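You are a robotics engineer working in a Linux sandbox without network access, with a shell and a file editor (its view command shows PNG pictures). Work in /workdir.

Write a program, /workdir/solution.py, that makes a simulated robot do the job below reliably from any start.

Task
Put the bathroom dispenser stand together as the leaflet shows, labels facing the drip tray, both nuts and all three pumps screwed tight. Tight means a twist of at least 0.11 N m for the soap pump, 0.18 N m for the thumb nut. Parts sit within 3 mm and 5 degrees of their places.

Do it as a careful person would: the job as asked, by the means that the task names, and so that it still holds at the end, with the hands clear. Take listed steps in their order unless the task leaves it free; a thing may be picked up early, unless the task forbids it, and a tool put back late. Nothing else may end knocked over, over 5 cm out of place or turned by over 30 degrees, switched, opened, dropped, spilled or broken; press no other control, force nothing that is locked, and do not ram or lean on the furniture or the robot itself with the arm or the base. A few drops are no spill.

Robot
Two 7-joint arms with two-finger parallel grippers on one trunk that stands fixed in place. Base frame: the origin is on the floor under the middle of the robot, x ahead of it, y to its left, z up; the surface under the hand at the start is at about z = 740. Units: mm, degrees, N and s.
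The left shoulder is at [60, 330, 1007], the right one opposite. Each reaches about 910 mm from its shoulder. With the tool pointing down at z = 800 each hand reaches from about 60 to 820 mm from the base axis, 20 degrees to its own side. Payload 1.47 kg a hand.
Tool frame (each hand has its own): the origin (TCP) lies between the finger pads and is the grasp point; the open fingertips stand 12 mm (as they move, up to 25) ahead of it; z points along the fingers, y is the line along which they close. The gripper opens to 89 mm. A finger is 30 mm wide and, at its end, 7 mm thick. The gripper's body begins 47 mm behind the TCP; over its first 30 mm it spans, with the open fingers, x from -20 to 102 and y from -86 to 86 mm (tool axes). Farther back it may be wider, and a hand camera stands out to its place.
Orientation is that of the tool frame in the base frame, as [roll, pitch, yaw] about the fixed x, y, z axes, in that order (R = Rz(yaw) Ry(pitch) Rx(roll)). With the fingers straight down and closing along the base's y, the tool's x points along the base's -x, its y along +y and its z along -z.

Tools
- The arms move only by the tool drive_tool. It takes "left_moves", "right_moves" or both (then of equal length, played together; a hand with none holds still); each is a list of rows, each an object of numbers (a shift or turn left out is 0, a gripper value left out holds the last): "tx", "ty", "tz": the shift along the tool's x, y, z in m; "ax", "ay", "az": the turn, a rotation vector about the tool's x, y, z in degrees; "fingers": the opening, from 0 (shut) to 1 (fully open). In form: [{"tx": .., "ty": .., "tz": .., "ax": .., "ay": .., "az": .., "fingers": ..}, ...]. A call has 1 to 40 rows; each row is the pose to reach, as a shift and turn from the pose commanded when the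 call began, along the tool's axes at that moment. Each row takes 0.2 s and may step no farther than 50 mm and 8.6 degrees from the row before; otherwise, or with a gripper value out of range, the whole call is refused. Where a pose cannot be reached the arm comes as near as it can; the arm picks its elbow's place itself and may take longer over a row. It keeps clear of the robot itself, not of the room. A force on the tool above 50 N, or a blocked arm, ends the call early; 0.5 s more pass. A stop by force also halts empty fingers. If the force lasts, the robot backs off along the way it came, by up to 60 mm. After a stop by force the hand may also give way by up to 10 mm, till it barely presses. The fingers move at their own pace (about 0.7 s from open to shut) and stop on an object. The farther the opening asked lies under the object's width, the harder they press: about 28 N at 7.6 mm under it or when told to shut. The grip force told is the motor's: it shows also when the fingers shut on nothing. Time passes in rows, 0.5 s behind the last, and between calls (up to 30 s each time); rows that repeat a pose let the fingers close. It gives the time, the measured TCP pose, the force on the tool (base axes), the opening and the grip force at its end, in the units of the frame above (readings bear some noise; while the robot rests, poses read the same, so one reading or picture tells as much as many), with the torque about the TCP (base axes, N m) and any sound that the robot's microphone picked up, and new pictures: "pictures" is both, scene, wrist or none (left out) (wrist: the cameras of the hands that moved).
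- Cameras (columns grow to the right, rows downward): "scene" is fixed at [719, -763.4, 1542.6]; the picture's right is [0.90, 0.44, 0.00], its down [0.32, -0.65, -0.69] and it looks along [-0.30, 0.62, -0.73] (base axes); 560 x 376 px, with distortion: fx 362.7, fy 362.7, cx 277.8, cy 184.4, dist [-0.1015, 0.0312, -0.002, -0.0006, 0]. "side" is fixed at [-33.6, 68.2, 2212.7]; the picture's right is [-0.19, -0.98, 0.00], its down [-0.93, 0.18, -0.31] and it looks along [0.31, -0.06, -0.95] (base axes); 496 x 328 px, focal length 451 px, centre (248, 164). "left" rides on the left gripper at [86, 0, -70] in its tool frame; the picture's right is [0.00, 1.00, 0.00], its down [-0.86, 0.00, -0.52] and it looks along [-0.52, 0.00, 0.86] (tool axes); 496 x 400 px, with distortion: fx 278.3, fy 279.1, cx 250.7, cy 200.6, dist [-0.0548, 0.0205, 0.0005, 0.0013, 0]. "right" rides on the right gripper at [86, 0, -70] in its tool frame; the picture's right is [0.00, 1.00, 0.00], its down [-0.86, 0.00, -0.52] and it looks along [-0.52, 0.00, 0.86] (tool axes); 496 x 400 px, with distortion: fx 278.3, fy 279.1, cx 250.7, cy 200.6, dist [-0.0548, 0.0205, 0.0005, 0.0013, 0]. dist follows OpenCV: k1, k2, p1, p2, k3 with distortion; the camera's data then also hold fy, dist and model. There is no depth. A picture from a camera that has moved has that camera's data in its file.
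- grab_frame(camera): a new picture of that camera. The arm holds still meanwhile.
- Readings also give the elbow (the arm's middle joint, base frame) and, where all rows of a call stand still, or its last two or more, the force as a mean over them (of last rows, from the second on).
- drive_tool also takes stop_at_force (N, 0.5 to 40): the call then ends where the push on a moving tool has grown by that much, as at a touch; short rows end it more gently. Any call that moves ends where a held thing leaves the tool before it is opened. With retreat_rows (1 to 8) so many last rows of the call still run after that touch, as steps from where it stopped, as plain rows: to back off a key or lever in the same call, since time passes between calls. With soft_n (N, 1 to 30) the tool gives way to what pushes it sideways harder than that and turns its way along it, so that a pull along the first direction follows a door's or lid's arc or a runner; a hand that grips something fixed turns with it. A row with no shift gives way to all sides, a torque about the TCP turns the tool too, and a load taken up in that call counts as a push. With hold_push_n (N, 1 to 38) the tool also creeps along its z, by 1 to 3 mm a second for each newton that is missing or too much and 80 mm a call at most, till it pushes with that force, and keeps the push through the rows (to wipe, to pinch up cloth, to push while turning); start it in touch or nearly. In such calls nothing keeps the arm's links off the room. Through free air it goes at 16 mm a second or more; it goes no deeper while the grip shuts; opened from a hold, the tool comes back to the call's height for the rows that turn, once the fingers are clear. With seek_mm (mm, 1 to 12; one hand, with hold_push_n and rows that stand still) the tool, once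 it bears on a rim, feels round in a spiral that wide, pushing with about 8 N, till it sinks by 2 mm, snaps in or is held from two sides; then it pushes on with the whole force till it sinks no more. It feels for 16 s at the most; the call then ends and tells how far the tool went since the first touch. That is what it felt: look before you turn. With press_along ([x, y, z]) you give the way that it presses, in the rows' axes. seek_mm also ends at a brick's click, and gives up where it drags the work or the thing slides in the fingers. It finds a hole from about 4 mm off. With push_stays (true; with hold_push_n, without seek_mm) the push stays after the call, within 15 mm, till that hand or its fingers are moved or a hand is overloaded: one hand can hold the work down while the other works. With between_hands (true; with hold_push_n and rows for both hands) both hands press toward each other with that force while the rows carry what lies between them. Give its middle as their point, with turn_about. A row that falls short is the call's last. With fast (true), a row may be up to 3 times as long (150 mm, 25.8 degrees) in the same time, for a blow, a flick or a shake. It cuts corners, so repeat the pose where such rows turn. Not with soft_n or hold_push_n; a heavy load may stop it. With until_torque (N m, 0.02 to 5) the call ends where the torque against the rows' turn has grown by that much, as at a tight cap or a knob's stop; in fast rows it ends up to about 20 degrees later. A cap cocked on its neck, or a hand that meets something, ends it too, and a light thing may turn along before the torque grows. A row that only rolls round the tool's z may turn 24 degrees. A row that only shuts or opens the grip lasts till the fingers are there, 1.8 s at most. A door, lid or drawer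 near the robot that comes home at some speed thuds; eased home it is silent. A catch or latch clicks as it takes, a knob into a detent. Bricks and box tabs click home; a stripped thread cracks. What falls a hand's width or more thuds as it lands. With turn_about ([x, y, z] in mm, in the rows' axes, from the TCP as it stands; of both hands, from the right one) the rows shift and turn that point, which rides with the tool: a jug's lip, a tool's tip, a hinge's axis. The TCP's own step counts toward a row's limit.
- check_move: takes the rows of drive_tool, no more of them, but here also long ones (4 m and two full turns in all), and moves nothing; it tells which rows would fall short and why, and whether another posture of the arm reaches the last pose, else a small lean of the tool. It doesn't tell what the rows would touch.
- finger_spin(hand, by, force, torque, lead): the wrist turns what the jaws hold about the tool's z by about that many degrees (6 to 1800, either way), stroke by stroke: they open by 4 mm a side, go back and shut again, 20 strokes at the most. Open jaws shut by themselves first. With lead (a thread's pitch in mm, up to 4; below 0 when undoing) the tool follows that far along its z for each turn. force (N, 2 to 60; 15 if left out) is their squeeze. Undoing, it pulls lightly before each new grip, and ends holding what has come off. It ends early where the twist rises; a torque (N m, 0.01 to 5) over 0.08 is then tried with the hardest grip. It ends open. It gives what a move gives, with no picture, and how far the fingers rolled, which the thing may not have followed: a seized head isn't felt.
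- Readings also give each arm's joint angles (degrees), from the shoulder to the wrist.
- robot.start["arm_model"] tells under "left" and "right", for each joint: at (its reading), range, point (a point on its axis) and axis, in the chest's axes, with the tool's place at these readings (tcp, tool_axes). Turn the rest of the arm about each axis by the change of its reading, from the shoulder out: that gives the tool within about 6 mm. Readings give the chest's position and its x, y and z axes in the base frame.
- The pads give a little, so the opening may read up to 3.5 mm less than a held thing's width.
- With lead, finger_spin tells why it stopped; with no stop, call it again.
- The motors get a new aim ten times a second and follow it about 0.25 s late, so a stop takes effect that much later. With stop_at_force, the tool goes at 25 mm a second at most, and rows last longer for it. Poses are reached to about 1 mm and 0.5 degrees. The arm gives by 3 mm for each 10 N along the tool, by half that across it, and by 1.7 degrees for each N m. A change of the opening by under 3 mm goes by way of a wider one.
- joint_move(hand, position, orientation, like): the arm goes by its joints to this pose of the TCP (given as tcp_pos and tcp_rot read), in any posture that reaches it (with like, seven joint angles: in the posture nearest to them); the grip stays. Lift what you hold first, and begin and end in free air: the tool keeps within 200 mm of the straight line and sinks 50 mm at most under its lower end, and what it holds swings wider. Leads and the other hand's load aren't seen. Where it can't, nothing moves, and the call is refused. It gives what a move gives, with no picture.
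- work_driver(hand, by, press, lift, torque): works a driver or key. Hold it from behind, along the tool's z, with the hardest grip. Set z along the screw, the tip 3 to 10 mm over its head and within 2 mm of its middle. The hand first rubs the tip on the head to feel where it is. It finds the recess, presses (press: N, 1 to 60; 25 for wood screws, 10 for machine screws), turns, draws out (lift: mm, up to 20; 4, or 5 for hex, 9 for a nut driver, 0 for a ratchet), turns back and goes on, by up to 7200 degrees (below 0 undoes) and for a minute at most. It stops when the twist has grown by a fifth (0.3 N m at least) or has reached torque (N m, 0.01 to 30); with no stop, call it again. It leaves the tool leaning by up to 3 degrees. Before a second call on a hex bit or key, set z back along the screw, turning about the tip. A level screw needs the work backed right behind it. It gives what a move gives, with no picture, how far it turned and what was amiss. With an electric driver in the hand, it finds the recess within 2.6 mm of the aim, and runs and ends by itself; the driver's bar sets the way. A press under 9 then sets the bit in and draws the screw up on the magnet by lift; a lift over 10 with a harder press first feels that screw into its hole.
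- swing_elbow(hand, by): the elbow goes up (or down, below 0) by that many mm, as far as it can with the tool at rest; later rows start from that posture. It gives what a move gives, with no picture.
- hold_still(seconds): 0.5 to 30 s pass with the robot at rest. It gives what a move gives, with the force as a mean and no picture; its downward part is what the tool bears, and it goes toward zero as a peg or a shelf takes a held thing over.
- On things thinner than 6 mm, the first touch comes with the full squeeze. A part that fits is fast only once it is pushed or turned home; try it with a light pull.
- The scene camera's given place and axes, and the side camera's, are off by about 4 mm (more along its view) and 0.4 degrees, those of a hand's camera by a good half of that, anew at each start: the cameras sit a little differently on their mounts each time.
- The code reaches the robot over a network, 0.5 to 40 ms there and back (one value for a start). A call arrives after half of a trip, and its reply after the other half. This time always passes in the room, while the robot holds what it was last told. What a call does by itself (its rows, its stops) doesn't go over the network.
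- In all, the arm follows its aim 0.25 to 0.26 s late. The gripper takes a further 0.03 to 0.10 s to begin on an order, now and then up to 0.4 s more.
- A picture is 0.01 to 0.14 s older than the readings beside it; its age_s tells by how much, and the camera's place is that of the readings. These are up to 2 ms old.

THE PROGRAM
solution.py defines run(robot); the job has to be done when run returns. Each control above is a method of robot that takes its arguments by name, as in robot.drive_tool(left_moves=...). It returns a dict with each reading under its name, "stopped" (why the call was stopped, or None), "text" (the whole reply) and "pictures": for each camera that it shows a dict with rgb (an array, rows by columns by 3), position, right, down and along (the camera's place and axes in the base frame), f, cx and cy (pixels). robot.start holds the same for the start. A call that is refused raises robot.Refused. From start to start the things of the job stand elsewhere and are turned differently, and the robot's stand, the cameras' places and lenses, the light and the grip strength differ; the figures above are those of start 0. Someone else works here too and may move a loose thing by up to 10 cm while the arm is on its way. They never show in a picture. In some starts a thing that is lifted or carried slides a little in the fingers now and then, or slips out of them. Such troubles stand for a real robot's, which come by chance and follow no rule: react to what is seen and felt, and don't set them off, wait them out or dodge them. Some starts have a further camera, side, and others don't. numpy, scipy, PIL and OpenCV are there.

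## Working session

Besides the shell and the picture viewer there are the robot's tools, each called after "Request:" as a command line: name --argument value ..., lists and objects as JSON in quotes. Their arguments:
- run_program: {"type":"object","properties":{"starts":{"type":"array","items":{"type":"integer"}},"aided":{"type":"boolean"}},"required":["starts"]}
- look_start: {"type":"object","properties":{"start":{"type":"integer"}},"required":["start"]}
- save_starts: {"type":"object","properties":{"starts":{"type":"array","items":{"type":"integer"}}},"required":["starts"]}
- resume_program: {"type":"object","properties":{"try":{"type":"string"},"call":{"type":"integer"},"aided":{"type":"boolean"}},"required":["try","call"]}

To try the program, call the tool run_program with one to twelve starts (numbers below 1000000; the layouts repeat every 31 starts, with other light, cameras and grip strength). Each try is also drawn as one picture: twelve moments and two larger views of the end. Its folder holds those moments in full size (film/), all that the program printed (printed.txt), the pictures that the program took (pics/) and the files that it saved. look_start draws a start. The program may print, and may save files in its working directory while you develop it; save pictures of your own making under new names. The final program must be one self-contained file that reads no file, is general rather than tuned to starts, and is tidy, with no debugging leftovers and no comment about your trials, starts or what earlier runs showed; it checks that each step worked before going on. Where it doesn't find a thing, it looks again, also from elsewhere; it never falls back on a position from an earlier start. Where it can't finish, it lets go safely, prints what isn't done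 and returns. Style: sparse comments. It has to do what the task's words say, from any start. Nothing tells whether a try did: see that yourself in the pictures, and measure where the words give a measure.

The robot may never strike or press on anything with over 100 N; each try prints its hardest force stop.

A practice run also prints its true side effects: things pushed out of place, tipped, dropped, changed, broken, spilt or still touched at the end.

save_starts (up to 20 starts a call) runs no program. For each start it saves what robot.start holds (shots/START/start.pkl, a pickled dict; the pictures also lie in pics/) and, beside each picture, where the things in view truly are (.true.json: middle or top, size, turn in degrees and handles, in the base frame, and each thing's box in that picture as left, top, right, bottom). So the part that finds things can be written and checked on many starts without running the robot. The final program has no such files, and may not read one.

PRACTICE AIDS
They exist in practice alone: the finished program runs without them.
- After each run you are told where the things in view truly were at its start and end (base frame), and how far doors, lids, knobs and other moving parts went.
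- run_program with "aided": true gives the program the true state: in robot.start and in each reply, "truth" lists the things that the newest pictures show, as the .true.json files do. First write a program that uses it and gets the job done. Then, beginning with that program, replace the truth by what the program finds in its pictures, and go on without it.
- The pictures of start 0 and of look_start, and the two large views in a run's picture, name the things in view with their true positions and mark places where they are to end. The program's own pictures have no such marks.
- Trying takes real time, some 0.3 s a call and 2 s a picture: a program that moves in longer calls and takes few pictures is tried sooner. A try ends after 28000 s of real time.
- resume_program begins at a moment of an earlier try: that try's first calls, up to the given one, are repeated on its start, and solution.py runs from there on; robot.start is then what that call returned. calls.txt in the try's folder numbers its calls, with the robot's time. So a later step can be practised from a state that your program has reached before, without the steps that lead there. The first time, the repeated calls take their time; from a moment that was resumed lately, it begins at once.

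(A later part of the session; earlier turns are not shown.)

```bash
cd /workdir; cat src/p5_room.py
```

```text
# ---------------------------------------------------------------- room to move
# Hands and arms are clouds of balls: rows of x, y, z and radius.

DOWN = frame(np.diag([-1.0, 1.0, -1.0]))
TRUNK_FRONT, AMPLE, SAG = 150.0, 30.0, 25.0


def box_balls(box, margin):
    radius = min(box.half.min(), 14)
    centres = box.mid + lattice(*[np.linspace(-s, s, int(np.ceil(1.6 * s / radius)) + 1) for s in box.half - radius])
    return np.c_[centres, np.full(len(centres), radius + margin)]


@functools.cache
def hand_balls(opening):
    tip, y = finger_reach(opening), opening / 2
    finger = np.vstack([box_balls(Box(15, (y, y + 6.5), (tip - 45, tip)), 0),
                        box_balls(Box(9, (y, y + 13), (tip - 45, tip - 12)), 0),
                        box_balls(Box(17, (y, y + 19), (tip - 52, tip - 38)), 2),
                        box_balls(Box(17, (20, 54 + 0.38 * opening), (-75, -40)), 3)])
    body = [Box((-25, 33), 52, (-150, -45)), Box((-56, -33), 18, (-115, -80)),
            Box((77, 112), 13, (-96, -64)), Box((37, 95), 13, (-128, -88))]
    wrist = [(0, 0, -back, 46) for back in (135, 165, 195, 225, 255)]
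    return np.vstack([finger, finger * [1, -1, 1, 1], *(box_balls(box, 5) for box in body), wrist])


def placed(poses, points):
    return points[:, :3] @ np.swapaxes(poses[..., :3, :3], -1, -2) + poses[..., None, :3, 3]


def shifted(pose, shifts):
    poses = np.tile(pose, (len(shifts), 1, 1))
    poses[:, :3, 3] += shifts
    return poses


def gaps(centres, radii, things, table=TABLE, trunk=TRUNK_FRONT, most=AMPLE):
    """How far each ball is from the things, the table and the trunk."""
    radii = np.broadcast_to(radii, centres.shape[:-1]).ravel()
    flat = centres.reshape(-1, 3)
    result = np.minimum(np.minimum(flat[:, 2] - table, flat[:, 0] - trunk) - radii, most)
    for thing in things:
        corners = apply(thing.pose, thing.bounds.corners)
        near = np.flatnonzero(flat[:, 2] - radii < corners[:, 2].max() + most)
        for k in (0, 1):
            near = near[np.abs(flat[near, k] - corners[:, k].mean()) - radii[near] < np.ptp(corners[:, k]) / 2 + most]
        if len(near):
            found = thing.distance(flat[near], radii[near] + most) - radii[near]
            result[near] = np.minimum(result[near], found)
    return result.reshape(centres.shape[:-1])


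def hand_gap(poses, opening, things, **limits):
    balls = hand_balls(round(opening))
    return gaps(placed(poses, balls), balls[:, 3], things, **limits).min(-1)


def arm_gap(arm, joints, things):
    links, chain = arm.chain.links(joints), arm.chain
    elbow, wrist = (placed(links[:, k], chain.points[k:k + 1]) for k in (3, 5))
    parts = np.linspace(0, 1, 8)[:, None]
    centres = elbow + parts * (wrist - elbow)
    return gaps(centres, 58, things, trunk=-np.inf).min(-1)


def strain(joints):
    """How awkward postures are; infinite where they are of no use."""
    bend, twist, pitch, roll = joints[..., 3], np.abs(joints[..., 4]), joints[..., 5], np.abs(joints[..., 6])
    cost = (ramp(bend, 65, 40) + 2 * ramp(twist, 50, 125) + ramp(pitch, 100, 128) + 1.5 * ramp(pitch, 25, 5)
            + ramp(roll, 130, 168) + ramp(joints[..., 0], 50, 75))
    return np.where((twist < 125) & (pitch > -50) & (pitch < 128) & (roll < 168), cost, np.inf)


def way_length(a, b):
    return np.abs(a - b).max(-1) / 100


def slide(arm, joints, pose, way, opening, things, least):
    """The posture at the end of a straight shift of the hand; None where reach or room is lacking."""
    poses = shifted(pose, np.linspace(0, 1, int(norm(way) / 6) + 2)[1:, None] ** 1.5 * way)
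    path = arm.chain.solve(poses, joints)
    if not np.isfinite(strain(path)).all() or np.abs(np.diff(np.vstack([joints, path]), axis=0)).max() > 9:
        return None
    if hand_gap(poses, opening, things).min() < least or arm_gap(arm, path, things).min() < 0:
        return None
    return path[-1]


def climb(arm, joints):
    """Postures that lift the hand in steps of 10 mm: straight up as far as the arm can, then from the shoulder."""
    pose, path = arm.chain.forward(joints[None])[0], [joints]
    step = np.degrees(10 / max(norm((pose[:3, 3] - arm.chain.shoulder)[:2]), 300))
    for posture in arm.chain.solve(shifted(pose, np.arange(10, 500, 10)[:, None] * UP), joints):
        if not np.isfinite(strain(posture)) or np.abs(posture - path[-1]).max() > 9:
            pitch = np.cos(np.radians(path[-1][4])) * (path[-1][5] < 125)
            posture = path[-1] + step * np.array([0, -1, 0, 0, 0, pitch, 0])
        path.append(posture)


def can_climb(arm, joints, opening, things):
    room = hand_gap(arm.chain.forward(climb(arm, joints)[:12]), opening, things)
    return room.min() > min(room[0], 8) - 1


def route(arm, end, things, floor):
    """Postures that lead to this one, as low as there is room, and the room at each."""
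    def room(path, sag=0):
        poses = arm.chain.forward(path)
        carried = AMPLE if load is None else gaps(placed(poses, load) - sag * UP, 0, things).min(-1)
        hand = hand_gap(poses, arm.opening if arm.held else arm.asked, things, table=floor)
        return np.minimum(np.minimum(hand, arm_gap(arm, path, things) + 10), carried)

    load = arm.held and apply(arm.held.local, arm.held.skin(10))
    climbs = [climb(arm, joints) for joints in (arm.posture, end)]
    heights = [arm.chain.forward(path[:1])[0, 2, 3] for path in climbs]
    for height in (0, 840, 880, 920, 960, 1000, 1050, 1120, 1200):
        up, down = (path[:max(0, int(height - z) // 10) + 1] for path, z in zip(climbs, heights))
        across = np.linspace(up[-1], down[-1], int(np.abs(up[-1] - down[-1]).max() / 2) + 2)
        rooms = [room(up), room(across, SAG), room(down)]
        done = np.linspace(0, 8 * np.abs(up[-1] - down[-1]).max(), len(across))
        needed = np.minimum(np.minimum(rooms[0][0] + 0.2 * done, rooms[2][0] + 0.2 * done[::-1]), 22)
        if np.all(rooms[1] > needed - 2) and all(gap.min() > min(gap[0], 8) - 2 for gap in rooms[::2]):
            return np.vstack([up, across, down[::-1]]), np.r_[rooms[0], rooms[1], rooms[2][::-1]]
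    return None


def back_off(arm, things):
    """Draws the hand a little toward the open air on its own side if there is room, else back and up."""
    way = 70 * unit((450, 250 * arm.outward, 1100) - arm.pose[:3, 3])
    room = hand_gap(shifted(arm.pose, np.outer(np.linspace(0, 1, 8), way)), arm.opening, things).min()
    arm.slide(way if room > 10 else 25 * (UP - arm.pose[:3, 2]), stop_at_force=4)


def camera_poses(point, distance, ways):
    """Tool poses that look at the point from these directions, with the point above the fingers in the picture."""
    return np.array([frame(aimed(-way, side * np.cross(UP, way)), point + distance * way) @ turn(x=-12)
                     for way in ways for side in (1, -1)]) @ inverse(CAMERA)


def directions(*rises):
    return np.vstack([circle(12) * np.cos(rise) + UP * np.sin(rise) for rise in np.radians(rises)])


# ---------------------------------------------------------------- plans for moving a thing

Margins = collections.namedtuple("Margins", "gap room")
ROOMY, NARROW, RELEASE, LIFT = Margins(14, 0.8), Margins(7, -1.5), Margins(8, -1.5), 45 * UP


class Target:
    """Poses at which a thing may be set down, on a base or else on the table.

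    Gates are the heights at which the hand lines up on the way down; slack is how high the thing may be let go,
    sink how far it goes down when it is screwed on.
    """

    def __init__(self, poses, base=None, gates=(), slack=4, sink=0, costs=0, from_above=False):
        self.local, self.base, self.gates, self.slack, self.sink = np.array(poses), base, gates, slack, sink
        self.costs, self.from_above, self.hover = costs + np.zeros(len(poses)), from_above, max((15, *gates)) + 28

    @property
    def poses(self):
        return self.base.pose @ self.local if self.base else self.local

    def holds(self, thing):
        """Whether the thing is there already."""
        if thing.pose is None or self.base.pose is None:
            return False
        pose = min(self.poses, key=lambda pose: norm(rotation_between(pose, thing.pose)))
        off = apply(thing.pose, thing.spine) - apply(pose, thing.spine)
        return norm(off[:, :2]).max() < 5.5 and -2 - self.sink < off[:, 2].min() and off[:, 2].max() < 2


Grasp = collections.namedtuple("Grasp", "pose width cost")
Pick = collections.namedtuple("Pick", "arm grasp approach joints lift margins")
Place = collections.namedtuple("Place", "target index joints retreat")


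@functools.cache
def grasps_of(kind):
    """The tool poses, in a thing's frame, that its holds allow. A pump that is seen end-on is hard to judge."""
    thing, result = kind(pose=np.eye(4)), []
    for point, way, width, depths, cost in kind.holds:
        for rank, depth in enumerate(depths):
            poses = np.array([frame(aimed(np.multiply(way, way[2]) - UP, side * np.cross(UP, way)), point) @ turn(y=lean)
                              @ shift(z=depth - finger_reach(width)) for side in (1, -1) for lean in range(0, 360, 15)])
            centres = [(placed(poses, balls), balls[:, 3])
                       for balls in (hand_balls(round(width + gap)) for gap in (3, ROOMY.gap))]
            free = np.min([(thing.distance(c, 60) - radii).min(1) for c, radii in centres], 0) > 0.5
            sight = unit(placed(poses, CAMERA[None, :3, 3])[:, 0] - point)
            end_on = ramp(np.abs(sight[:, 2]), 0.82, 0.97) * (kind is Pump)
            result += [Grasp(pose, width, cost + 0.6 * rank + more) for pose, more in zip(poses[free], end_on[free])]
    return result


def free_shifts(thing, ways, things, overlap):
    skin, parts = apply(thing.pose, thing.skin(6)), np.linspace(0, 1, 13)[1:, None, None]
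    least = np.minimum(gaps(skin, 0, things, table=0), 0) - overlap
    return [way for way in ways if np.all(gaps(skin + parts * way, 0, things, table=0) > least)]


def exits(thing, things):
    """The shifts that draw a thing clear of its neighbours, to where it can be lifted away."""
    def clear(ways):
        return [way for way in free_shifts(thing, ways, things, 2.5)
                if free_shifts(thing.placed_at(shift(*way) @ thing.pose), [70 * UP], things, 2.5)]

    if isinstance(thing, Pump) and thing.pose[2, 2] > 0.8 and any(
            isinstance(other, Bottle) and other.distance(apply(thing.pose, 15 * UP[None]))[0] < 0 for other in things):
        return [70 * thing.pose[:3, 2]]
    return clear([LIFT]) or clear([110 * way + rise * UP for rise in (30, 8) for way in circle(16)])


def plan_pick(arm, thing, grasp, things, lifts, margins):
    def leads_out(way):
        end = slide(arm, joints[0], pose, way, grasp.width, things, room - 0.3)
        return end is not None and can_climb(arm, end, grasp.width, things)

    pose, opening, room = thing.pose @ grasp.pose, grasp.width + margins.gap, margins.room
    joints = arm.chain.solve(pose)
    if not np.isfinite(strain(joints[0])) or arm_gap(arm, joints, things)[0] < 0:
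        return None
    if min(hand_gap(pose, width, things) for width in (opening, grasp.width)) < room:
        return None
    lift = next(filter(leads_out, lifts), None)
    for approach in (-75 * pose[:3, 2], 75 * UP, 75 * unit(UP - pose[:3, 2])) if lift is not None else ():
        standoff = slide(arm, joints[0], pose, approach, opening, things + [thing], room)
        if standoff is not None and can_climb(arm, standoff, opening, things + [thing]):
            return Pick(arm, grasp, approach, standoff, lift, margins)
    return None


def plan_place(arm, thing, grasp, target, index, things):
    set_down = thing.placed_at(target.poses[index])
    pose, opening = shift(z=target.slack / 2) @ set_down.pose @ grasp.pose, grasp.width + RELEASE.gap
    joints = arm.chain.solve(pose)
    if not np.isfinite(strain(joints[0])) or arm_gap(arm, joints, things)[0] < 0:
        return None
    hover = slide(arm, joints[0], pose, target.hover * UP, grasp.width, things, RELEASE.room)
    for retreat in (-60 * pose[:3, 2], 60 * UP, 60 * unit(UP - pose[:3, 2])) if hover is not None else ():
        clear = slide(arm, joints[0], pose, retreat, opening, things + [set_down], RELEASE.room)
        if clear is not None and can_climb(arm, clear, opening, things + [set_down]):
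            gap = hand_gap(shifted(pose, np.linspace(0, 1, 21)[:, None] * retreat), opening, [set_down], table=0)
            if gap.min() > min(gap[0], 1) - 0.3:
                return Place(target, index, hover, retreat)
    return None


def pose_cost(poses, joints):
    """Favours an easy posture, a hand that points down and a camera that is not under it."""
    lean, camera = np.degrees(np.arccos(np.clip(-poses[..., 2, 2], -1, 1))), poses[..., 2, 0]
    return np.where(lean < 100, strain(joints) + lean / 40 + 2 * ramp(camera, -0.4, -0.9), np.inf)


def pick_options(arms, thing, things, margins):
    """Rows of arm, grasp, posture and cost for the likeliest ways to take a thing."""
    options, grasps = [], grasps_of(type(thing))
    for width in {grasp.width for grasp in grasps}:
        chosen = [grasp for grasp in grasps if grasp.width == width]
        poses = thing.pose @ np.array([grasp.pose for grasp in chosen])
        kept = np.flatnonzero(poses[:, 2, 2] < 0.15)
        kept = kept[hand_gap(poses[kept], width, []) > margins.room]
        room = np.minimum(*(hand_gap(poses[kept], width + gap, things, most=8) for gap in (0, margins.gap)))
        kept, room = kept[room > margins.room], room[room > margins.room]
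        for arm in arms if len(kept) else ():
            joints = arm.chain.solve(poses[kept])
            costs = pose_cost(poses[kept], joints) + way_length(joints, arm.joints) + 3 * ramp(room, 4, margins.room)
            options += [(arm, chosen[i], posture, cost + chosen[i].cost)
                        for i, posture, cost in zip(kept, joints, costs) if np.isfinite(cost)]
    return sorted(options, key=lambda option: option[3])[:4000 // max(1, len(arms))]


def pairings(options, target, things):
    """Pairs of an option's and a target pose's number, the likeliest first."""
    options, rows = options[:max(40, 9000 // len(target.local))], []
    for number, (arm, grasp, joints, cost) in enumerate(options):
        if not target.from_above or grasp.pose[2, 2] < -0.99:
            poses = shift(z=target.slack / 2) @ target.poses @ grasp.pose
            if poses[0, 2, 2] < 0.18 or target.base is None:
                ends = arm.chain.solve(poses)
                costs = cost + target.costs + pose_cost(poses, ends) + way_length(ends, joints)
                rows += [(costs[i], number, i, poses[i], grasp.width) for i in np.flatnonzero(np.isfinite(costs))]
    rows.sort(key=lambda row: row[0])
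    for first in range(0, min(len(rows), 1500), 100):
        batch = [(cost, number, i, hand_gap(pose, width + RELEASE.gap, things, most=8))
                 for cost, number, i, pose, width in rows[first:first + 100]]
        batch.sort(key=lambda row: row[0] + 3 * ramp(row[3], 5, RELEASE.room))
        yield from (row[1:3] for row in batch if row[3] > RELEASE.room)


def plan_move(arms, thing, target, things, margins=ROOMY, accept=lambda pose: True):
    """A pick and a place that bring the thing to the target, or None."""
    lifts = exits(thing, things)
    if margins is NARROW and not lifts:
        lifts = [way for way in exits(thing, [other for other in things if not other.loose]) if way is LIFT]
    options = pick_options(arms, thing, things, margins) if lifts else []
    pick_for = functools.cache(lambda n: plan_pick(options[n][0], thing, options[n][1], things, lifts, margins))
    rejected = []
    for number, index in pairings(options, target, things):
        spine = apply(target.poses[index], thing.spine)
        pick = all(norm(spine - other).max() > 1 for other in rejected) and pick_for(number)
        place = pick and plan_place(pick.arm, thing, pick.grasp, target, index, things)
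        if place and accept(target.poses[index]):
            return pick, place
        rejected += [spine] * bool(place)
        if len(rejected) > 9:
            break
    return None


def free_spots(thing, things, area, liked, count=60):
    """A target of resting poses on the open table; liked gives a cost for each place."""
    spots = lattice(*(np.arange(low, high, 30) for low, high in area), (TABLE,))
    skin, poses, costs = thing.skin(30), [], []
    for rest, yaw in itertools.product(thing.set_downs, range(0, 360, 30)):
        turned = shifted(turn(z=yaw) @ rest, spots)
        points = placed(turned, skin)
        room = gaps(points, 0, things, table=0, most=60).min(1)
        inside = np.all((points[..., :2] > area[:, 0]) & (points[..., :2] < area[:, 1]), (1, 2))
        cost = np.where(inside & (room > 15), 3 * ramp(room, 60, 15) + liked(spots) - 4 * rest[2, 2], np.inf)
        best = np.argsort(cost)[yaw // 30 % 3:3 * count // (12 * len(thing.set_downs)):3]
        poses += [turned[i] for i in best if np.isfinite(cost[i])]
        costs += [cost[i] for i in best if np.isfinite(cost[i])]
    if not poses:
        raise Trouble(f"there is no room on the table for the {thing.name}")
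    return Target(poses, costs=np.array(costs))


# ---------------------------------------------------------------- plans for dragging

UPRIGHT_REACH, FRICTION_RADIUS, LEEWAY = 684.0, 120.0, 38.0


def fingertip_options(arms, spot, leans, things, least):
    """Rows of cost, arm, tool pose and posture that put the shut fingertips just over this spot, the best first."""
    tools = np.array([spot @ shift(z=10 + lean / 4) @ turn(*lean * way) @ turn(z=yaw) @ DOWN @ shift(z=8 - finger_reach(0))
                      for yaw in range(0, 360, 30) for lean in leans for way in circle(8 if lean else 1)])
    room = np.min([hand_gap(shift(z=height) @ tools, 0, things, most=8) for height in (60, 30, 15, 0)], 0)
    options = [(cost, arm, tool, posture) for arm in arms for joints in [arm.chain.solve(tools)]
               for cost, tool, posture, gap in zip(pose_cost(tools, joints), tools, joints, room)
               if np.isfinite(cost) and gap > least]
    return [option for option in sorted(options, key=lambda option: option[0])[:40]
            if slide(option[1], option[3], option[2], 70 * UP, 0, things, least) is not None]


def likeliest_pick(arms, thing, things, lifts, margins):
    options = pick_options(arms, thing, things, margins)[:10] if lifts else ()
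    return next(filter(None, (plan_pick(arm, thing, grasp, things, lifts, margins) for arm, grasp, *_ in options)), None)


def can_take(arms, thing, things):
    return likeliest_pick(arms, thing, things, exits(thing, things), NARROW) is not None


def plan_shove(arms, cover, home, thing, things):
    """A pick whose lift slides the cover off the thing, to a place near its home."""
    def shoved(way):
        return cover.placed_at(shift(*way) @ cover.pose)

    ways = free_shifts(cover, home + LEEWAY * circle(16) - cover.middle, things + [thing], 0)
    for way in sorted(ways, key=lambda way: -shoved(way).distance(thing.corners).mean())[:5]:
        if norm(way) > 10 and can_take(arms, thing, things + [shoved(way)]):
            pick = likeliest_pick(arms, cover, things + [thing], [way + 3 * UP], ROOMY)
            if pick:
                return pick
    return None


def plan_nudge(arms, thing, things):
    """Arm, the pose of shut fingers on a thing's top, and a pull that brings it where it can be taken."""
    def room(pull):
        return gaps(skin[skin[:, 2] > thing.middle[2]] + pull, 0, things, table=0).mean() - norm(pull) / 30

    skin, middle = apply(thing.pose, thing.skin(6)), apply(thing.pose, thing.holds[0][0])
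    above = np.r_[middle[:2], TABLE + 300]
    top = above - UP * min(thing.entry(above, -UP[None])[0], above[2] - middle[2])
    options = fingertip_options(arms, shift(*top - 5 * UP), range(0, 50, 10), things, 2)
    pulls = free_shifts(thing, [far * way for far in (12, 30, 60, 130) for way in circle(16)], things, 3.5)
    for pull in sorted(pulls, key=room, reverse=True) if options else ():
        if can_take(arms, thing.placed_at(shift(*pull) @ thing.pose), things):
            for _, arm, tool, joints in options:
                if slide(arm, joints, tool, pull, 0, things, 2) is not None:
                    return arm, tool, pull
    return None


def spare_reach(arms, poses):
    """The reach left to an upright hand at the farthest place where something is screwed on."""
    places = placed(poses, lattice(SOCKETS + POSTS, (ROW,), (0,)))[..., :2]
    return UPRIGHT_REACH - np.min([norm(places - arm.chain.shoulder[:2]) for arm in arms], 0).max(-1)


def dragged(pose, hook, pulls, steps=8):
    """The stand's poses along the way, for each straight pull at this point of it."""
    poses = [np.tile(pose, (len(pulls), 1, 1))]
    for _ in range(steps):
        lever = poses[-1][:, :3, :3] @ hook
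        angles = np.cross(lever, pulls / steps)[:, 2] / (FRICTION_RADIUS ** 2 + hook @ hook)
        moved = about(UP, np.zeros(3), np.degrees(angles)) @ poses[-1]
        moved[:, :3, 3] = poses[-1][:, :3, 3] + lever + pulls / steps - moved[:, :3, :3] @ hook
        poses.append(moved)
    return np.stack(poses, 1)


def plan_drag(arms, stand, things, area):
    """Arm, hooked tool pose, pull, the stand's poses on the way and the loose things that are in it."""
    def clear_of_posts(tool, pull, poses):
        tools = shifted(tool, np.outer(np.linspace(0, 1, len(poses)), pull) + 17 * unit(pull) - 2 * UP)
        balls = placed(np.linalg.inv(poses) @ tools, hand_balls(0))
        return all((post.distance(balls) - hand_balls(0)[:, 3]).min() > 4 for post in stand.solids[5:])

    pulls = lattice(np.arange(-260, 41, 20), np.arange(-280, 281, 20), (0,))
    rim, fixed, options = Box(142, 55, (6, 6.1)).skin(20)[::2], [t for t in things if not t.loose], []
    for socket in SOCKETS:
        hooks = fingertip_options(arms, stand.pose @ shift(socket, ROW, PLATE), (0, 10, 20), fixed + [stand], 1.5)
        poses = dragged(stand.pose, np.array([socket, ROW, 0]), pulls)
        spare, over_edge = spare_reach(arms, poses[:, -1]), area[0, 0] - placed(poses[:, -1], rim)[..., 0].min(1)
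        gain = spare > min(0, spare_reach(arms, stand.pose) + 40)
        for i in np.flatnonzero(gain & (over_edge < 45)) if hooks else ():
            swept = placed(poses[i], rim)
            close = [t for t in things if gaps(swept[1:], 0, [t], table=0).min()
                     < min(25 if isinstance(t, Bottle) else 12, gaps(swept[0], 0, [t], table=0).min() - 1)]
            if all(t.loose for t in close):
                cost = (hooks[0][0] + norm(pulls[i]) / 100 + sum(1 + norm(t.bounds.half) / 40 for t in close)
                        + 2 * ramp(spare[i], 30, 0) + 12 * ramp(spare[i], 0, -120) + 4 * ramp(over_edge[i], 10, 45))
                options.append((cost, hooks, pulls[i], poses[i], close))
    for _, hooks, pull, poses, close in sorted(options, key=lambda option: option[0])[:150]:
        rest = [t for t in things if t not in close]
        for _, arm, tool, joints in hooks:
            ways = (pull + 22 * unit(pull), 70 * UP)
            if clear_of_posts(tool, pull, poses) and all(
                    slide(arm, joints, tool, way, 0, rest, 4) is not None for way in ways):
                return arm, tool, pull, poses, close
    return None
```

```bash
cd /workdir; cat src/p3_fit.py
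```

```text
# ---------------------------------------------------------------- pictures

CAMERA = frame(aimed((-0.517, 0, 0.856), (0, 1, 0)), (85.6, 0, -70.4))


class View:
    """A picture without distortion. Its camera's mount error is shared, and is refined in place."""

    def __init__(self, picture, mount, tool=None, opening=0, table_from=440):
        self.focal = np.array([picture["f"], picture.get("fy", picture["f"])])
        self.centre = np.array([picture["cx"], picture["cy"]])
        rgb = np.asarray(picture["rgb"])
        self.size = np.array(rgb.shape[1::-1])
        matrix = np.vstack([np.c_[np.diag(self.focal), self.centre], UP])
        maps = cv2.initUndistortRectifyMap(matrix, np.array(picture.get("dist", np.zeros(5)), float), None,
                                           matrix, tuple(self.size), cv2.CV_32FC1)
        straight = cv2.remap(rgb.astype(np.float32), *maps, cv2.INTER_CUBIC, borderMode=cv2.BORDER_REPLICATE)
        self.smooth = cv2.GaussianBlur(np.maximum(straight, 0), (0, 0), 0.6)
        place = picture["position"] if tool is None else apply(tool, CAMERA[:3, 3])
        self.given = frame(aimed(picture["along"], picture["right"]), place)
        self.mount, self.tool, self.table_from = mount, tool, table_from
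        self.free = np.zeros(rgb.shape[:2], np.float32)
        self.free[3:-3, 3:-3] = 1
        if tool is not None:
            for hull in finger_hulls(opening):
                self.paint(self.free, apply(tool, hull), 0, grow=3)

    @property
    def pose(self):
        return self.given @ shift(*self.mount[:3]) @ turn(*self.mount[3:])

    @property
    def eye(self):
        return self.pose[:3, 3]

    def project(self, points):
        local = apply(inverse(self.pose), points)
        return local[..., :2] / np.maximum(local[..., 2:], 5) * self.focal + self.centre

    def rays(self, pixels):
        flat = (np.asarray(pixels, float) - self.centre) / self.focal
        return unit(np.concatenate([flat, np.ones_like(flat[..., :1])], -1)) @ self.pose[:3, :3].T

    def paint(self, image, corners, value, grow=0):
        hull = cv2.convexHull(np.round(self.project(corners) * 8).astype(np.int32))
        cv2.fillConvexPoly(image, hull, value, shift=3)
        if grow:
            cv2.polylines(image, [hull], True, value, 2 * grow, shift=3)

    def tones(self):
        """Logarithms of the colours, with the table's as zero."""
        def terms(pixels):
            u, v = np.moveaxis(pixels / self.size * 2 - 1, -1, 0)
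            return np.stack([1 + 0 * u, u, v, u * u, u * v, v * v], -1)

        logs = np.log(self.smooth + 2)
        pixels = self.project(lattice(np.arange(self.table_from, 1000, 6), np.arange(-550, 550, 6), (TABLE,)))
        pixels = pixels[sample(self.free, pixels) > 0.5]
        if len(pixels) < 300:
            return logs - np.median(logs, (0, 1))
        values, basis = sample(logs, pixels), terms(pixels)
        light = np.vstack([np.median(values, 0), np.zeros((5, 3))])
        for width in (0.2, 0.12, 0.08):
            miss = values - basis @ light
            weighted = basis.T * np.exp(-(miss.mean(1) / width) ** 2 - (np.ptp(miss, axis=1) / 0.05) ** 2)
            stiff = np.diag([1e-6] + [0.004 * len(pixels)] * 5)
            light = np.linalg.solve(weighted @ basis + stiff, weighted @ values)
        return logs - terms(np.dstack(np.meshgrid(*map(np.arange, self.size)))) @ light

    def shades(self):
        red, green, blue = np.moveaxis(self.tones().astype(np.float32), -1, 0)
        light, chroma = (red + green + blue) / 3, np.hypot(red - green, green - blue)
        hue, vivid = np.degrees(np.arctan2(green - blue, red - green)), ramp(chroma, 0.12, 0.22)
        dark = ramp(light, -0.35, -0.65) * ramp(chroma, 0.35, 0.22)
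        sharp = cv2.GaussianBlur(np.abs(light - cv2.GaussianBlur(light, (0, 0), 2)), (0, 0), 1.5)
        ridge = light - cv2.morphologyEx(light, cv2.MORPH_OPEN, cv2.getStructuringElement(cv2.MORPH_ELLIPSE, (11, 11)))
        grey = 1 - cv2.dilate(np.maximum(vivid, cv2.blur(ramp(light, -0.8, -1.1), (5, 5))), np.ones((5, 5)))
        shades = {name: vivid * ramp(np.abs(hue - middle), width + 5, width - 3) for name, middle, width in
                  (("green", 140, 30), ("brown", 30, 19), ("wood", 53, 10), ("brass", 76, 13))}
        shades.update(dark=dark, light=1 - dark, white=ramp(light, 0.05, 0.25) * (1 - vivid),
                      cream=ramp(cv2.blur(red - blue, (3, 3)), 0.01, 0.05) * (1 - vivid),
                      steel=ramp(sharp, 0.015, 0.06) * grey,
                      plain=ramp(sharp, 0.05, 0.015) * (1 - vivid) * ramp(np.abs(light), 0.6, 0.25),
                      tube=cv2.dilate(ramp(ridge, 0.06, 0.22) * ramp(light, -0.7, -0.1), np.ones((2, 2))))
        shades["not cream"] = 1 - shades["cream"] * shades["white"]
        return shades

    def depths(self, things):
        """How far from the eye the nearest of these things is, at each pixel."""
        pixels = np.dstack(np.meshgrid(*(np.arange(1, size, 3) for size in self.size)))
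        rays = self.rays(pixels).reshape(-1, 3)
        depths = np.min([np.full(len(rays), 9999)] + [thing.entry(self.eye, rays) for thing in things], 0)
        return cv2.resize(depths.reshape(pixels.shape[:2]).astype(np.float32), tuple(self.size),
                          interpolation=cv2.INTER_NEAREST)

    def sees(self, points, blockers):
        seen = sample(self.free, self.project(points)) > 0.9
        for thing in blockers:
            if seen.any():
                seen[seen] = ~thing.hides(self.eye, points[seen])
        return seen


def sample(image, pixels):
    shape = pixels.shape[:-1]
    flat = pixels.reshape(-1, 2).astype(np.float32)
    padded = np.pad(flat, ((0, 256 - len(flat) % 256), (0, 0))).reshape(-1, 256, 2)
    values = cv2.remap(image, padded, None, cv2.INTER_LINEAR).reshape(-1, *image.shape[2:])
    return values[:len(flat)].reshape(shape + image.shape[2:])


class EdgeMatch:
    """The steps in brightness or colour that lie across a thing's visible edges in one view."""

    def __init__(self, thing, view, blockers, reach, own=False):
        pose = view.pose
        eye = pose[:3, 3]
        rows = thing.outline(eye, max(1.5, 4 * norm(thing.middle - eye) / view.focal[0]))
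        if own:
            rows = rows[~thing.hides(eye, rows[:, :3])]
        else:
            rows = rows[view.sees(rows[:, :3], [thing] + [b for b in blockers if b is not thing])]
        self.points, normals, tones = rows[:, :3], rows[:, 3:6], rows[:, 6:]
        local, local_normals = apply(inverse(pose), self.points), normals @ pose[:3, :3]
        across = unit(local_normals[:, :2])
        scale = (view.focal[0] / local[:, 2] / norm(local_normals[:, :2]))[:, None]
        lever = np.radians(np.cross(self.points - thing.pose[:3, 3], normals))
        self.by_pose = scale * np.c_[normals, lever]
        self.by_mount = -scale * np.c_[local_normals, np.radians(np.cross(local, local_normals))]

        pitch = 0.7
        steps = np.arange(-reach - 2, reach + 2.01, pitch)
        pixels = view.project(self.points)[:, None] + steps[:, None] * across[:, None]
        along = across[:, None, ::-1] * [1, -1]
        profile = np.mean([sample(view.smooth, pixels + k * along) for k in (-1.2, 0, 1.2)], 0)
        slope = (profile[:, 2:] - profile[:, :-2]) / (2 * pitch) / (profile.mean(1, keepdims=True) + 30)
        size = norm(slope) / np.sqrt(3) * (tones * slope.sum(-1) <= 0)
        before, at, after = size[:, :-2], size[:, 1:-1], size[:, 2:]
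        peak = (at > before) & (at >= after)
        if not own:
            peak &= sample(view.free, pixels[:, 2:-2]) > 0.5
        self.offsets = steps[2:-2] + pitch * 0.5 * (before - after) / np.minimum(before - 2 * at + after, -1e-9) * peak
        self.strength = peak * at ** 2 / (at ** 2 + 0.04 ** 2)

    def support(self, width=1.0):
        return np.max(self.strength * np.exp(-0.5 * (self.offsets / width) ** 2), 1, initial=0)

    def pull(self, moved, width):
        misses = self.offsets - moved[:, None]
        weights = self.strength * np.exp(-0.5 * (misses / width) ** 2)
        total = weights.sum(1)
        return (weights * self.offsets).sum(1) / (total + 1e-9), total / (total + 0.15)


def freedom(shifts, turns, axes=np.eye(3)):
    """How far a pose may be off along and about these axes, as a basis of twists."""
    return np.kron(np.eye(2), axes) * np.r_[shifts, turns]


FLAT = freedom((20, 20, 0), (0, 0, 15))
TUMBLED = freedom((10, 10, 6), (10, 10, 10))
MOUNT_SPREAD = np.array([2.0, 2.0, 2.0, 0.2, 0.2, 0.2])


def fit(thing, views, blockers, basis=FLAT, widths=(4, 2, 1)):
    """Moves the thing till its edges meet those in the views; gives the part of them that is borne out."""
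    total = np.zeros(basis.shape[1])
    for width in widths:
        matches = [EdgeMatch(thing, view, blockers, 2.5 * width) for view in views]
        step = np.zeros_like(total)
        for _ in range(8):
            normal, right = np.eye(len(step)), -total
            for match in matches:
                jacobian = match.by_pose @ basis
                target, weight = match.pull(jacobian @ step, width)
                weighted = jacobian.T * weight / (1 + width) ** 2
                normal, right = normal + weighted @ jacobian, right + weighted @ target
            step = np.linalg.solve(normal, right)
        thing.pose, total = nudged(thing.pose, basis @ step), total + step
    return edge_support(thing, views, blockers)


def best_fit(thing, variants, views, blockers, *fitting):
    results = []
    for thing.pose in variants:
        results.append((fit(thing, views, blockers, *fitting), evidence(thing, views, blockers), thing.pose))
    score, _, thing.pose = max(results, key=lambda result: result[1])
    return score


def edge_shares(thing, views, blockers):
    return np.concatenate([EdgeMatch(thing, view, blockers, 2).support() for view in views])


def edge_support(thing, views, blockers):
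    shares = edge_shares(thing, views, blockers)
    return shares.sum() / (len(shares) + 5)


def evidence(thing, views, blockers):
    """How much more of its edges is borne out than chance would give."""
    return np.sum(edge_shares(thing, views, blockers) - 0.25)


def calibrate(things, views, blockers, fingers=(), widths=(2, 1.2, 0.8, 0.8)):
    """Refines the cameras' mounts together with the poses of things that stand on the table."""
    mounts = list({id(view.mount): view.mount for view in views}.values())
    count = 6 * (len(things) + len(mounts))
    slot = {id(item): slice(6 * i, 6 * i + 6) for i, item in enumerate(list(things) + mounts)}
    for width in widths:
        pairs = [(t, v, EdgeMatch(t, v, blockers, 2.5 * width)) for t in things for v in views]
        pairs += [(None, v, EdgeMatch(ShutFingers(v.tool), v, (), 4 * width, own=True)) for v in fingers]
        step = np.zeros(count)
        for _ in range(8):
            normal, right = np.eye(count), np.zeros(count)
            for mount in mounts:
                right[slot[id(mount)]] = -mount / MOUNT_SPREAD
            for thing, view, match in pairs:
                jacobian = np.zeros((len(match.points), count))
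                jacobian[:, slot[id(view.mount)]] = match.by_mount * MOUNT_SPREAD
                if thing:
                    jacobian[:, slot[id(thing)]] = match.by_pose @ FLAT
                target, weight = match.pull(jacobian @ step, width if thing else 1.5 * width)
                weighted = jacobian.T * weight / (1 + width) ** 2
                normal, right = normal + weighted @ jacobian, right + weighted @ target
            step = np.linalg.solve(normal, right)
        for thing in things:
            thing.pose = nudged(thing.pose, FLAT @ step[slot[id(thing)]])
        for mount in mounts:
            mount += MOUNT_SPREAD * step[slot[id(mount)]]


def shade_support(thing, views, blockers):
    """How well the views show the thing's shades where it is thought to be."""
    others, result = [b for b in blockers if b is not thing], 1.0
    for shade, points in thing.probes:
        points = apply(thing.pose, points)
        values = np.concatenate([sample(v.shades[shade], v.project(points))[v.sees(points, others)] for v in views])
        result *= (values.sum() + 0.3) / (len(values) + 1)
    return result ** (1 / len(thing.probes))


def support(thing, views, blockers):
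    return edge_support(thing, views, blockers) * np.sqrt(shade_support(thing, views, blockers))


def likely_poses(thing, rests, views, known, region, count, doubt):
    """Where in the region, in which of these rests and how turned the thing best meets its probes.

    Doubt is the weight, counted in views, that speaks against every place.
    """
    step = 3 if thing.bounds.half.max() < 60 else 5
    margin = int(norm(thing.bounds.half) / step) * 2 + 12
    xs, ys = (np.arange(low - margin * step, high + margin * step, step) for low, high in region)
    grid = np.stack(np.meshgrid(xs, ys, 0, indexing="ij"), -1)[:, :, 0]
    usable = [view.free.copy() for view in views]
    for view, mask in zip(views, usable):
        for other in known:
            if other.colour in (thing.colour, "white") or (other.colour, thing.colour) == ("wood", "brown"):
                for solid in other.solids:
                    view.paint(mask, apply(other.pose, solid.corners), 0, grow=1)

    depths = [view.depths(known) for view in views]

    @functools.cache
    def layer(shade, level):
        total, weight, points = 0.1, doubt, grid + (TABLE + 5 * level) * UP
        for view, mask, depth in zip(views, usable, depths):
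            pixels = view.project(points).astype(np.float32)
            seen = cv2.remap(mask if shade == thing.colour else view.free, pixels, None, cv2.INTER_NEAREST)
            seen *= cv2.remap(depth, pixels, None, cv2.INTER_NEAREST) > norm(points - view.eye) - 10
            total = total + seen * cv2.remap(view.shades[shade], pixels, None, cv2.INTER_LINEAR)
            weight = weight + seen
        return total / weight

    def strip(image, i, j):
        return image[margin + i:len(xs) - margin + i, margin + j:len(ys) - margin + j]

    floor = np.full(grid.shape[:2], TABLE)
    for other in known:
        for solid in other.solids:
            corners = apply(other.pose, solid.corners)
            hull = cv2.convexHull(((corners[:, :2] - grid[0, 0, :2]) / step).astype(np.int32)[:, ::-1].copy())
            floor = np.maximum(floor, cv2.fillConvexPoly(np.zeros_like(floor), hull, corners[:, 2].max()))
    floor = strip(ndimage.maximum_filter(floor, 2 * int(norm(thing.bounds.half) / step) + 1), 0, 0)

    poses, best = [], np.zeros(floor.shape, np.float32)
    which = np.zeros(best.shape, int)
    for rest in rests:
        period = thing.period if rest[2, 2] > 0.999 else 360
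        borne = floor > TABLE + apply(rest, thing.skin(10))[:, 2].min() - 15
        for yaw in np.arange(0, period, thing.yaw_step) if borne.any() else ():
            poses.append(turn(z=yaw) @ rest)
            score = borne
            for shade, points in thing.probes:
                cells = np.round(apply(poses[-1], points) / [step, step, 5]).astype(int).tolist()
                score = score * sum(strip(layer(shade, k), i, j) for i, j, k in cells) / len(cells)
            which[score > best], best = len(poses) - 1, np.maximum(best, score)
    peaks = np.argwhere((best == ndimage.maximum_filter(best, 7)) & (best > 0.2 ** len(thing.probes)))
    peaks = sorted(map(tuple, peaks), key=lambda cell: -best[cell])[:count]
    return [shift(*(strip(grid, 0, 0)[cell] + TABLE * UP)) @ poses[which[cell]] for cell in peaks]


def spout_turns(pump, views, blockers):
    """The two turns of a pump about its axis that put the spout on something dark."""
    poses = [pump.pose @ turn(z=roll) for roll in range(0, 360, 10)]
    tips = np.array([apply(pose, lattice((0,), (-20, -25, -30), (96,))) for pose in poses])
    dark = sum(sample(view.shades["dark"] * view.free, view.project(tips)).sum(1) for view in views)
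    room = [tips[..., 2] - TABLE] + [other.distance(tips) for other in blockers if other is not pump]
    dark = (dark + 0.1) * (np.min(room, (0, 2)) > -3)
    dark = dark * (dark >= ndimage.maximum_filter1d(dark, 7, mode="wrap"))
    return [poses[i] for i in np.argsort(-dark)[:2]]


def settle(thing, views, blockers):
    """Fits the thing from where it roughly is; gives how well edges and shades bear the result out."""
    if isinstance(thing, Pump):
        fit(thing, views, blockers, TUMBLED, (6, 3))
        best_fit(thing, spout_turns(thing, views, blockers), views, blockers, TUMBLED, (3, 1.5, 1))
    else:
        moves, basis = (thing.mistaken_for, FLAT) if thing.flat else (thing.rolled, TUMBLED)
        best_fit(thing, [thing.pose] + [thing.pose @ move for move in moves], views, blockers, basis, (6, 3, 1.5, 1))
    return support(thing, views, blockers)


def settle_upright(thing, views, blockers):
    """Fits the thing in a seat, where it can only shift and turn a little."""
    spouted = isinstance(thing, Pump)
    poses = [thing.pose] + (spout_turns(thing, views, blockers) if spouted else [])
    best_fit(thing, poses, views, blockers, freedom((1.5, 1.5, 1), (0, 0, 15 if spouted else 2)), (4, 2, 1))
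    return support(thing, views, blockers)


def in_seat(thing, views, blockers):
    """Refines the pose of a thing that is taken to be in its seat; False if the views don't bear that out."""
    height, score = thing.pose[2, 3], settle_upright(thing, views, blockers)
    seated, backing = thing.pose, evidence(thing, views, blockers)
    fit(thing, views, blockers, TUMBLED)
    askew = not thing.seated and evidence(thing, views, blockers) > 1.3 * backing
    thing.pose = seated
    return thing.seated and not askew and score > 0.8 * thing.sure and abs(seated[2, 3] - height) < 2.8


def find_in_hand(thing, expected, view, opening):
    """A held thing's pose in the tool's frame, as it may have sunk or swung; None if it isn't there."""
    def fitted(far, tilt):
        model.pose, give = tool @ shift(*far * sink) @ turn_about(pads, y=tilt) @ expected, 3.5 if far or tilt else 1.5
        if model.distance(apply(tool, pads[None]))[0] > 12:
            return 0, 0, None
        basis = freedom((give, 0.3, give), (0.3 + play, give, 0.3 + play), tool[:3, :3])
        basis[:3] += np.cross(np.radians(basis[3:].T), model.pose[:3, 3] - apply(tool, pads)).T
        score = fit(model, [view], [], np.c_[basis, np.r_[0, 0, 0, 5 * play * model.pose[:3, 2]]], (6, 3, 1.5, 1))
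        local = inverse(tool) @ model.pose
        moved, swung = norm(apply(local @ inverse(expected), pads) - pads), angle_between(local[:3, 2], expected[:3, 2])
        likely = 1 - 0.25 * ramp(moved, 2, 10) - 0.2 * ramp(swung, 4, 15)
        return likely * score * np.sum(edge_shares(model, [view], []) - 0.1), score, local

    tool, pads, sink = view.tool, (finger_reach(opening) - 7) * UP, -view.tool[2, :3] * [1, 0, 1]
    model, play = (HeldPump(tool @ expected), 1) if isinstance(thing, Pump) else (type(thing)(pose=tool @ expected), 0)
    if len(edge_shares(model, [view], [])) < 30:
        return expected
    results = [fitted(far, 0) for far in (0, 7, 16, 26, 36, 46)]
    if max(score for _, score, _ in results) < 0.5:
        results += [fitted(far, sense * tilt) for far in (0, 7, 20) for tilt in (10, 20, 30, 42) for sense in (-1, 1)]
    _, score, local = max(results, key=lambda result: result[0])
    return local if score > 0.25 else None


def unsteadiness(thing, known):
    """From 0 to 1, as the thing would float, or be sunk in the table or in another thing."""
    skin = apply(thing.pose, thing.skin(6))
    solid = [other for other in known if not (isinstance(other, Bottle) and isinstance(thing, (Bar, Pump)))]
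    return ramp(max(gaps(skin, 0, known).min(), -np.percentile(gaps(skin, 0, solid), 3)), 2, 8)


def core_gap(thing, others):
    core = apply(thing.pose, [solid.mid for solid in thing.solids[:2]])
    return min((other.distance(core).min() for other in others if other is not thing), default=np.inf)


def is_double(thing, known):
    """Whether the thing has been put where another of its kind is known to be."""
    return core_gap(thing, [other for other in known if other.name == thing.name]) < 5


def search(thing, views, known, region):
    """Puts the thing where the views show it best, resting on the table; gives how sure that is."""
    results = [(0, None)]
    for thing.pose in likely_poses(thing, thing.rests, views, known, region, 6, 0.3):
        showing = [view for view in views if view.sees(thing.corners, ()).any()]
        if showing:
            score = settle(thing, showing, known + thing.riders)
            if core_gap(thing, known) > -1 and not is_double(thing, known):
                results.append((score, thing.pose))
    score, thing.pose = max(results, key=lambda result: result[0])
    return score


def search_fallen(thing, views, known, region):
    """The same for a thing that may lie anyhow, on others or in its seat, which takes two views to tell."""
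    def judged(liking=1.0):
        shown = sum(view.sees(apply(thing.pose, thing.probes[0][1]), known).mean() for view in views)
        trust = liking * ramp(shown, 0.7, 1.6) * (1 - 0.6 * unsteadiness(thing, known)) * (not is_double(thing, known))
        rank = evidence(thing, views, known) * shade_support(thing, views, known) ** 0.3
        return trust * rank, trust * support(thing, views, known), thing.pose

    rough, results = [], [(0, 0, None)]
    poses = likely_poses(thing, thing.rests, views, known, region, 3, 1)
    poses += likely_poses(thing, thing.tumbles(), views, known, region, 6, 1.5)
    if thing.target is not None:
        seat = thing.target.poses[0]
        for depth in {0, thing.target.sink / 2, thing.target.sink}:
            thing.pose = shift(z=-depth) @ seat
            settle_upright(thing, views, known)
            results.append(judged(1.3 if thing.seated else 1))
        poses += [shift(z=4) @ seat] + [shift(z=10) @ seat @ turn(z=yaw) @ turn(x=20) for yaw in range(0, 360, 90)]
    for thing.pose in poses:
        if thing.flat:
            settle(thing, views, known)
            results.append(judged(1.07))
        fit(thing, views, known, TUMBLED, (6, 3, 1.5))
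        rough.append(judged())
    for *_, thing.pose in sorted(rough, key=lambda result: -result[0])[:3]:
        settle(thing, views, known)
        results.append(judged())
    _, score, thing.pose = max(results, key=lambda result: result[0])
    return score


def find_label(bottle, blockers):
    """Turns the bottle's frame so that -y is the labelled face; else gives the faces that are still in doubt."""
    others, contrasts = [b for b in blockers if b is not bottle], np.full(4, np.nan)
    faces = np.array([bottle.pose @ turn(z=90 * side) for side in range(4)])
    blank_heights = (10, 16, 22) if bottle.flat else (85, 87, 89)
    for side, face in enumerate(faces):
        label, blank = (apply(face, lattice((-8, 0, 8), (-21.8,), z)) for z in ((40, 48, 62, 70), blank_heights))
        best = 0.22
        for view in bottle.views:
            facing = unit(label.mean(0) - view.eye) @ face[:3, 1]
            seen = [points[view.sees(points, others)] for points in (label, blank)]
            if facing > best and min(map(len, seen)) > 3:
                inner, outer = (np.median(np.log(sample(view.smooth, view.project(p)) + 2).mean(1)) for p in seen)
                contrasts[side], best = (outer - inner) * (1 if bottle.colour == "cream" else -1), facing
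    likely = contrasts > 0.6 if np.any(contrasts > 0.6) else ~(contrasts < 0.4)
    if likely.sum() == 1:
        bottle.pose, bottle.label_found = faces[likely][0], True
    return -faces[likely if likely.any() else ~likely, :3, 1]
```

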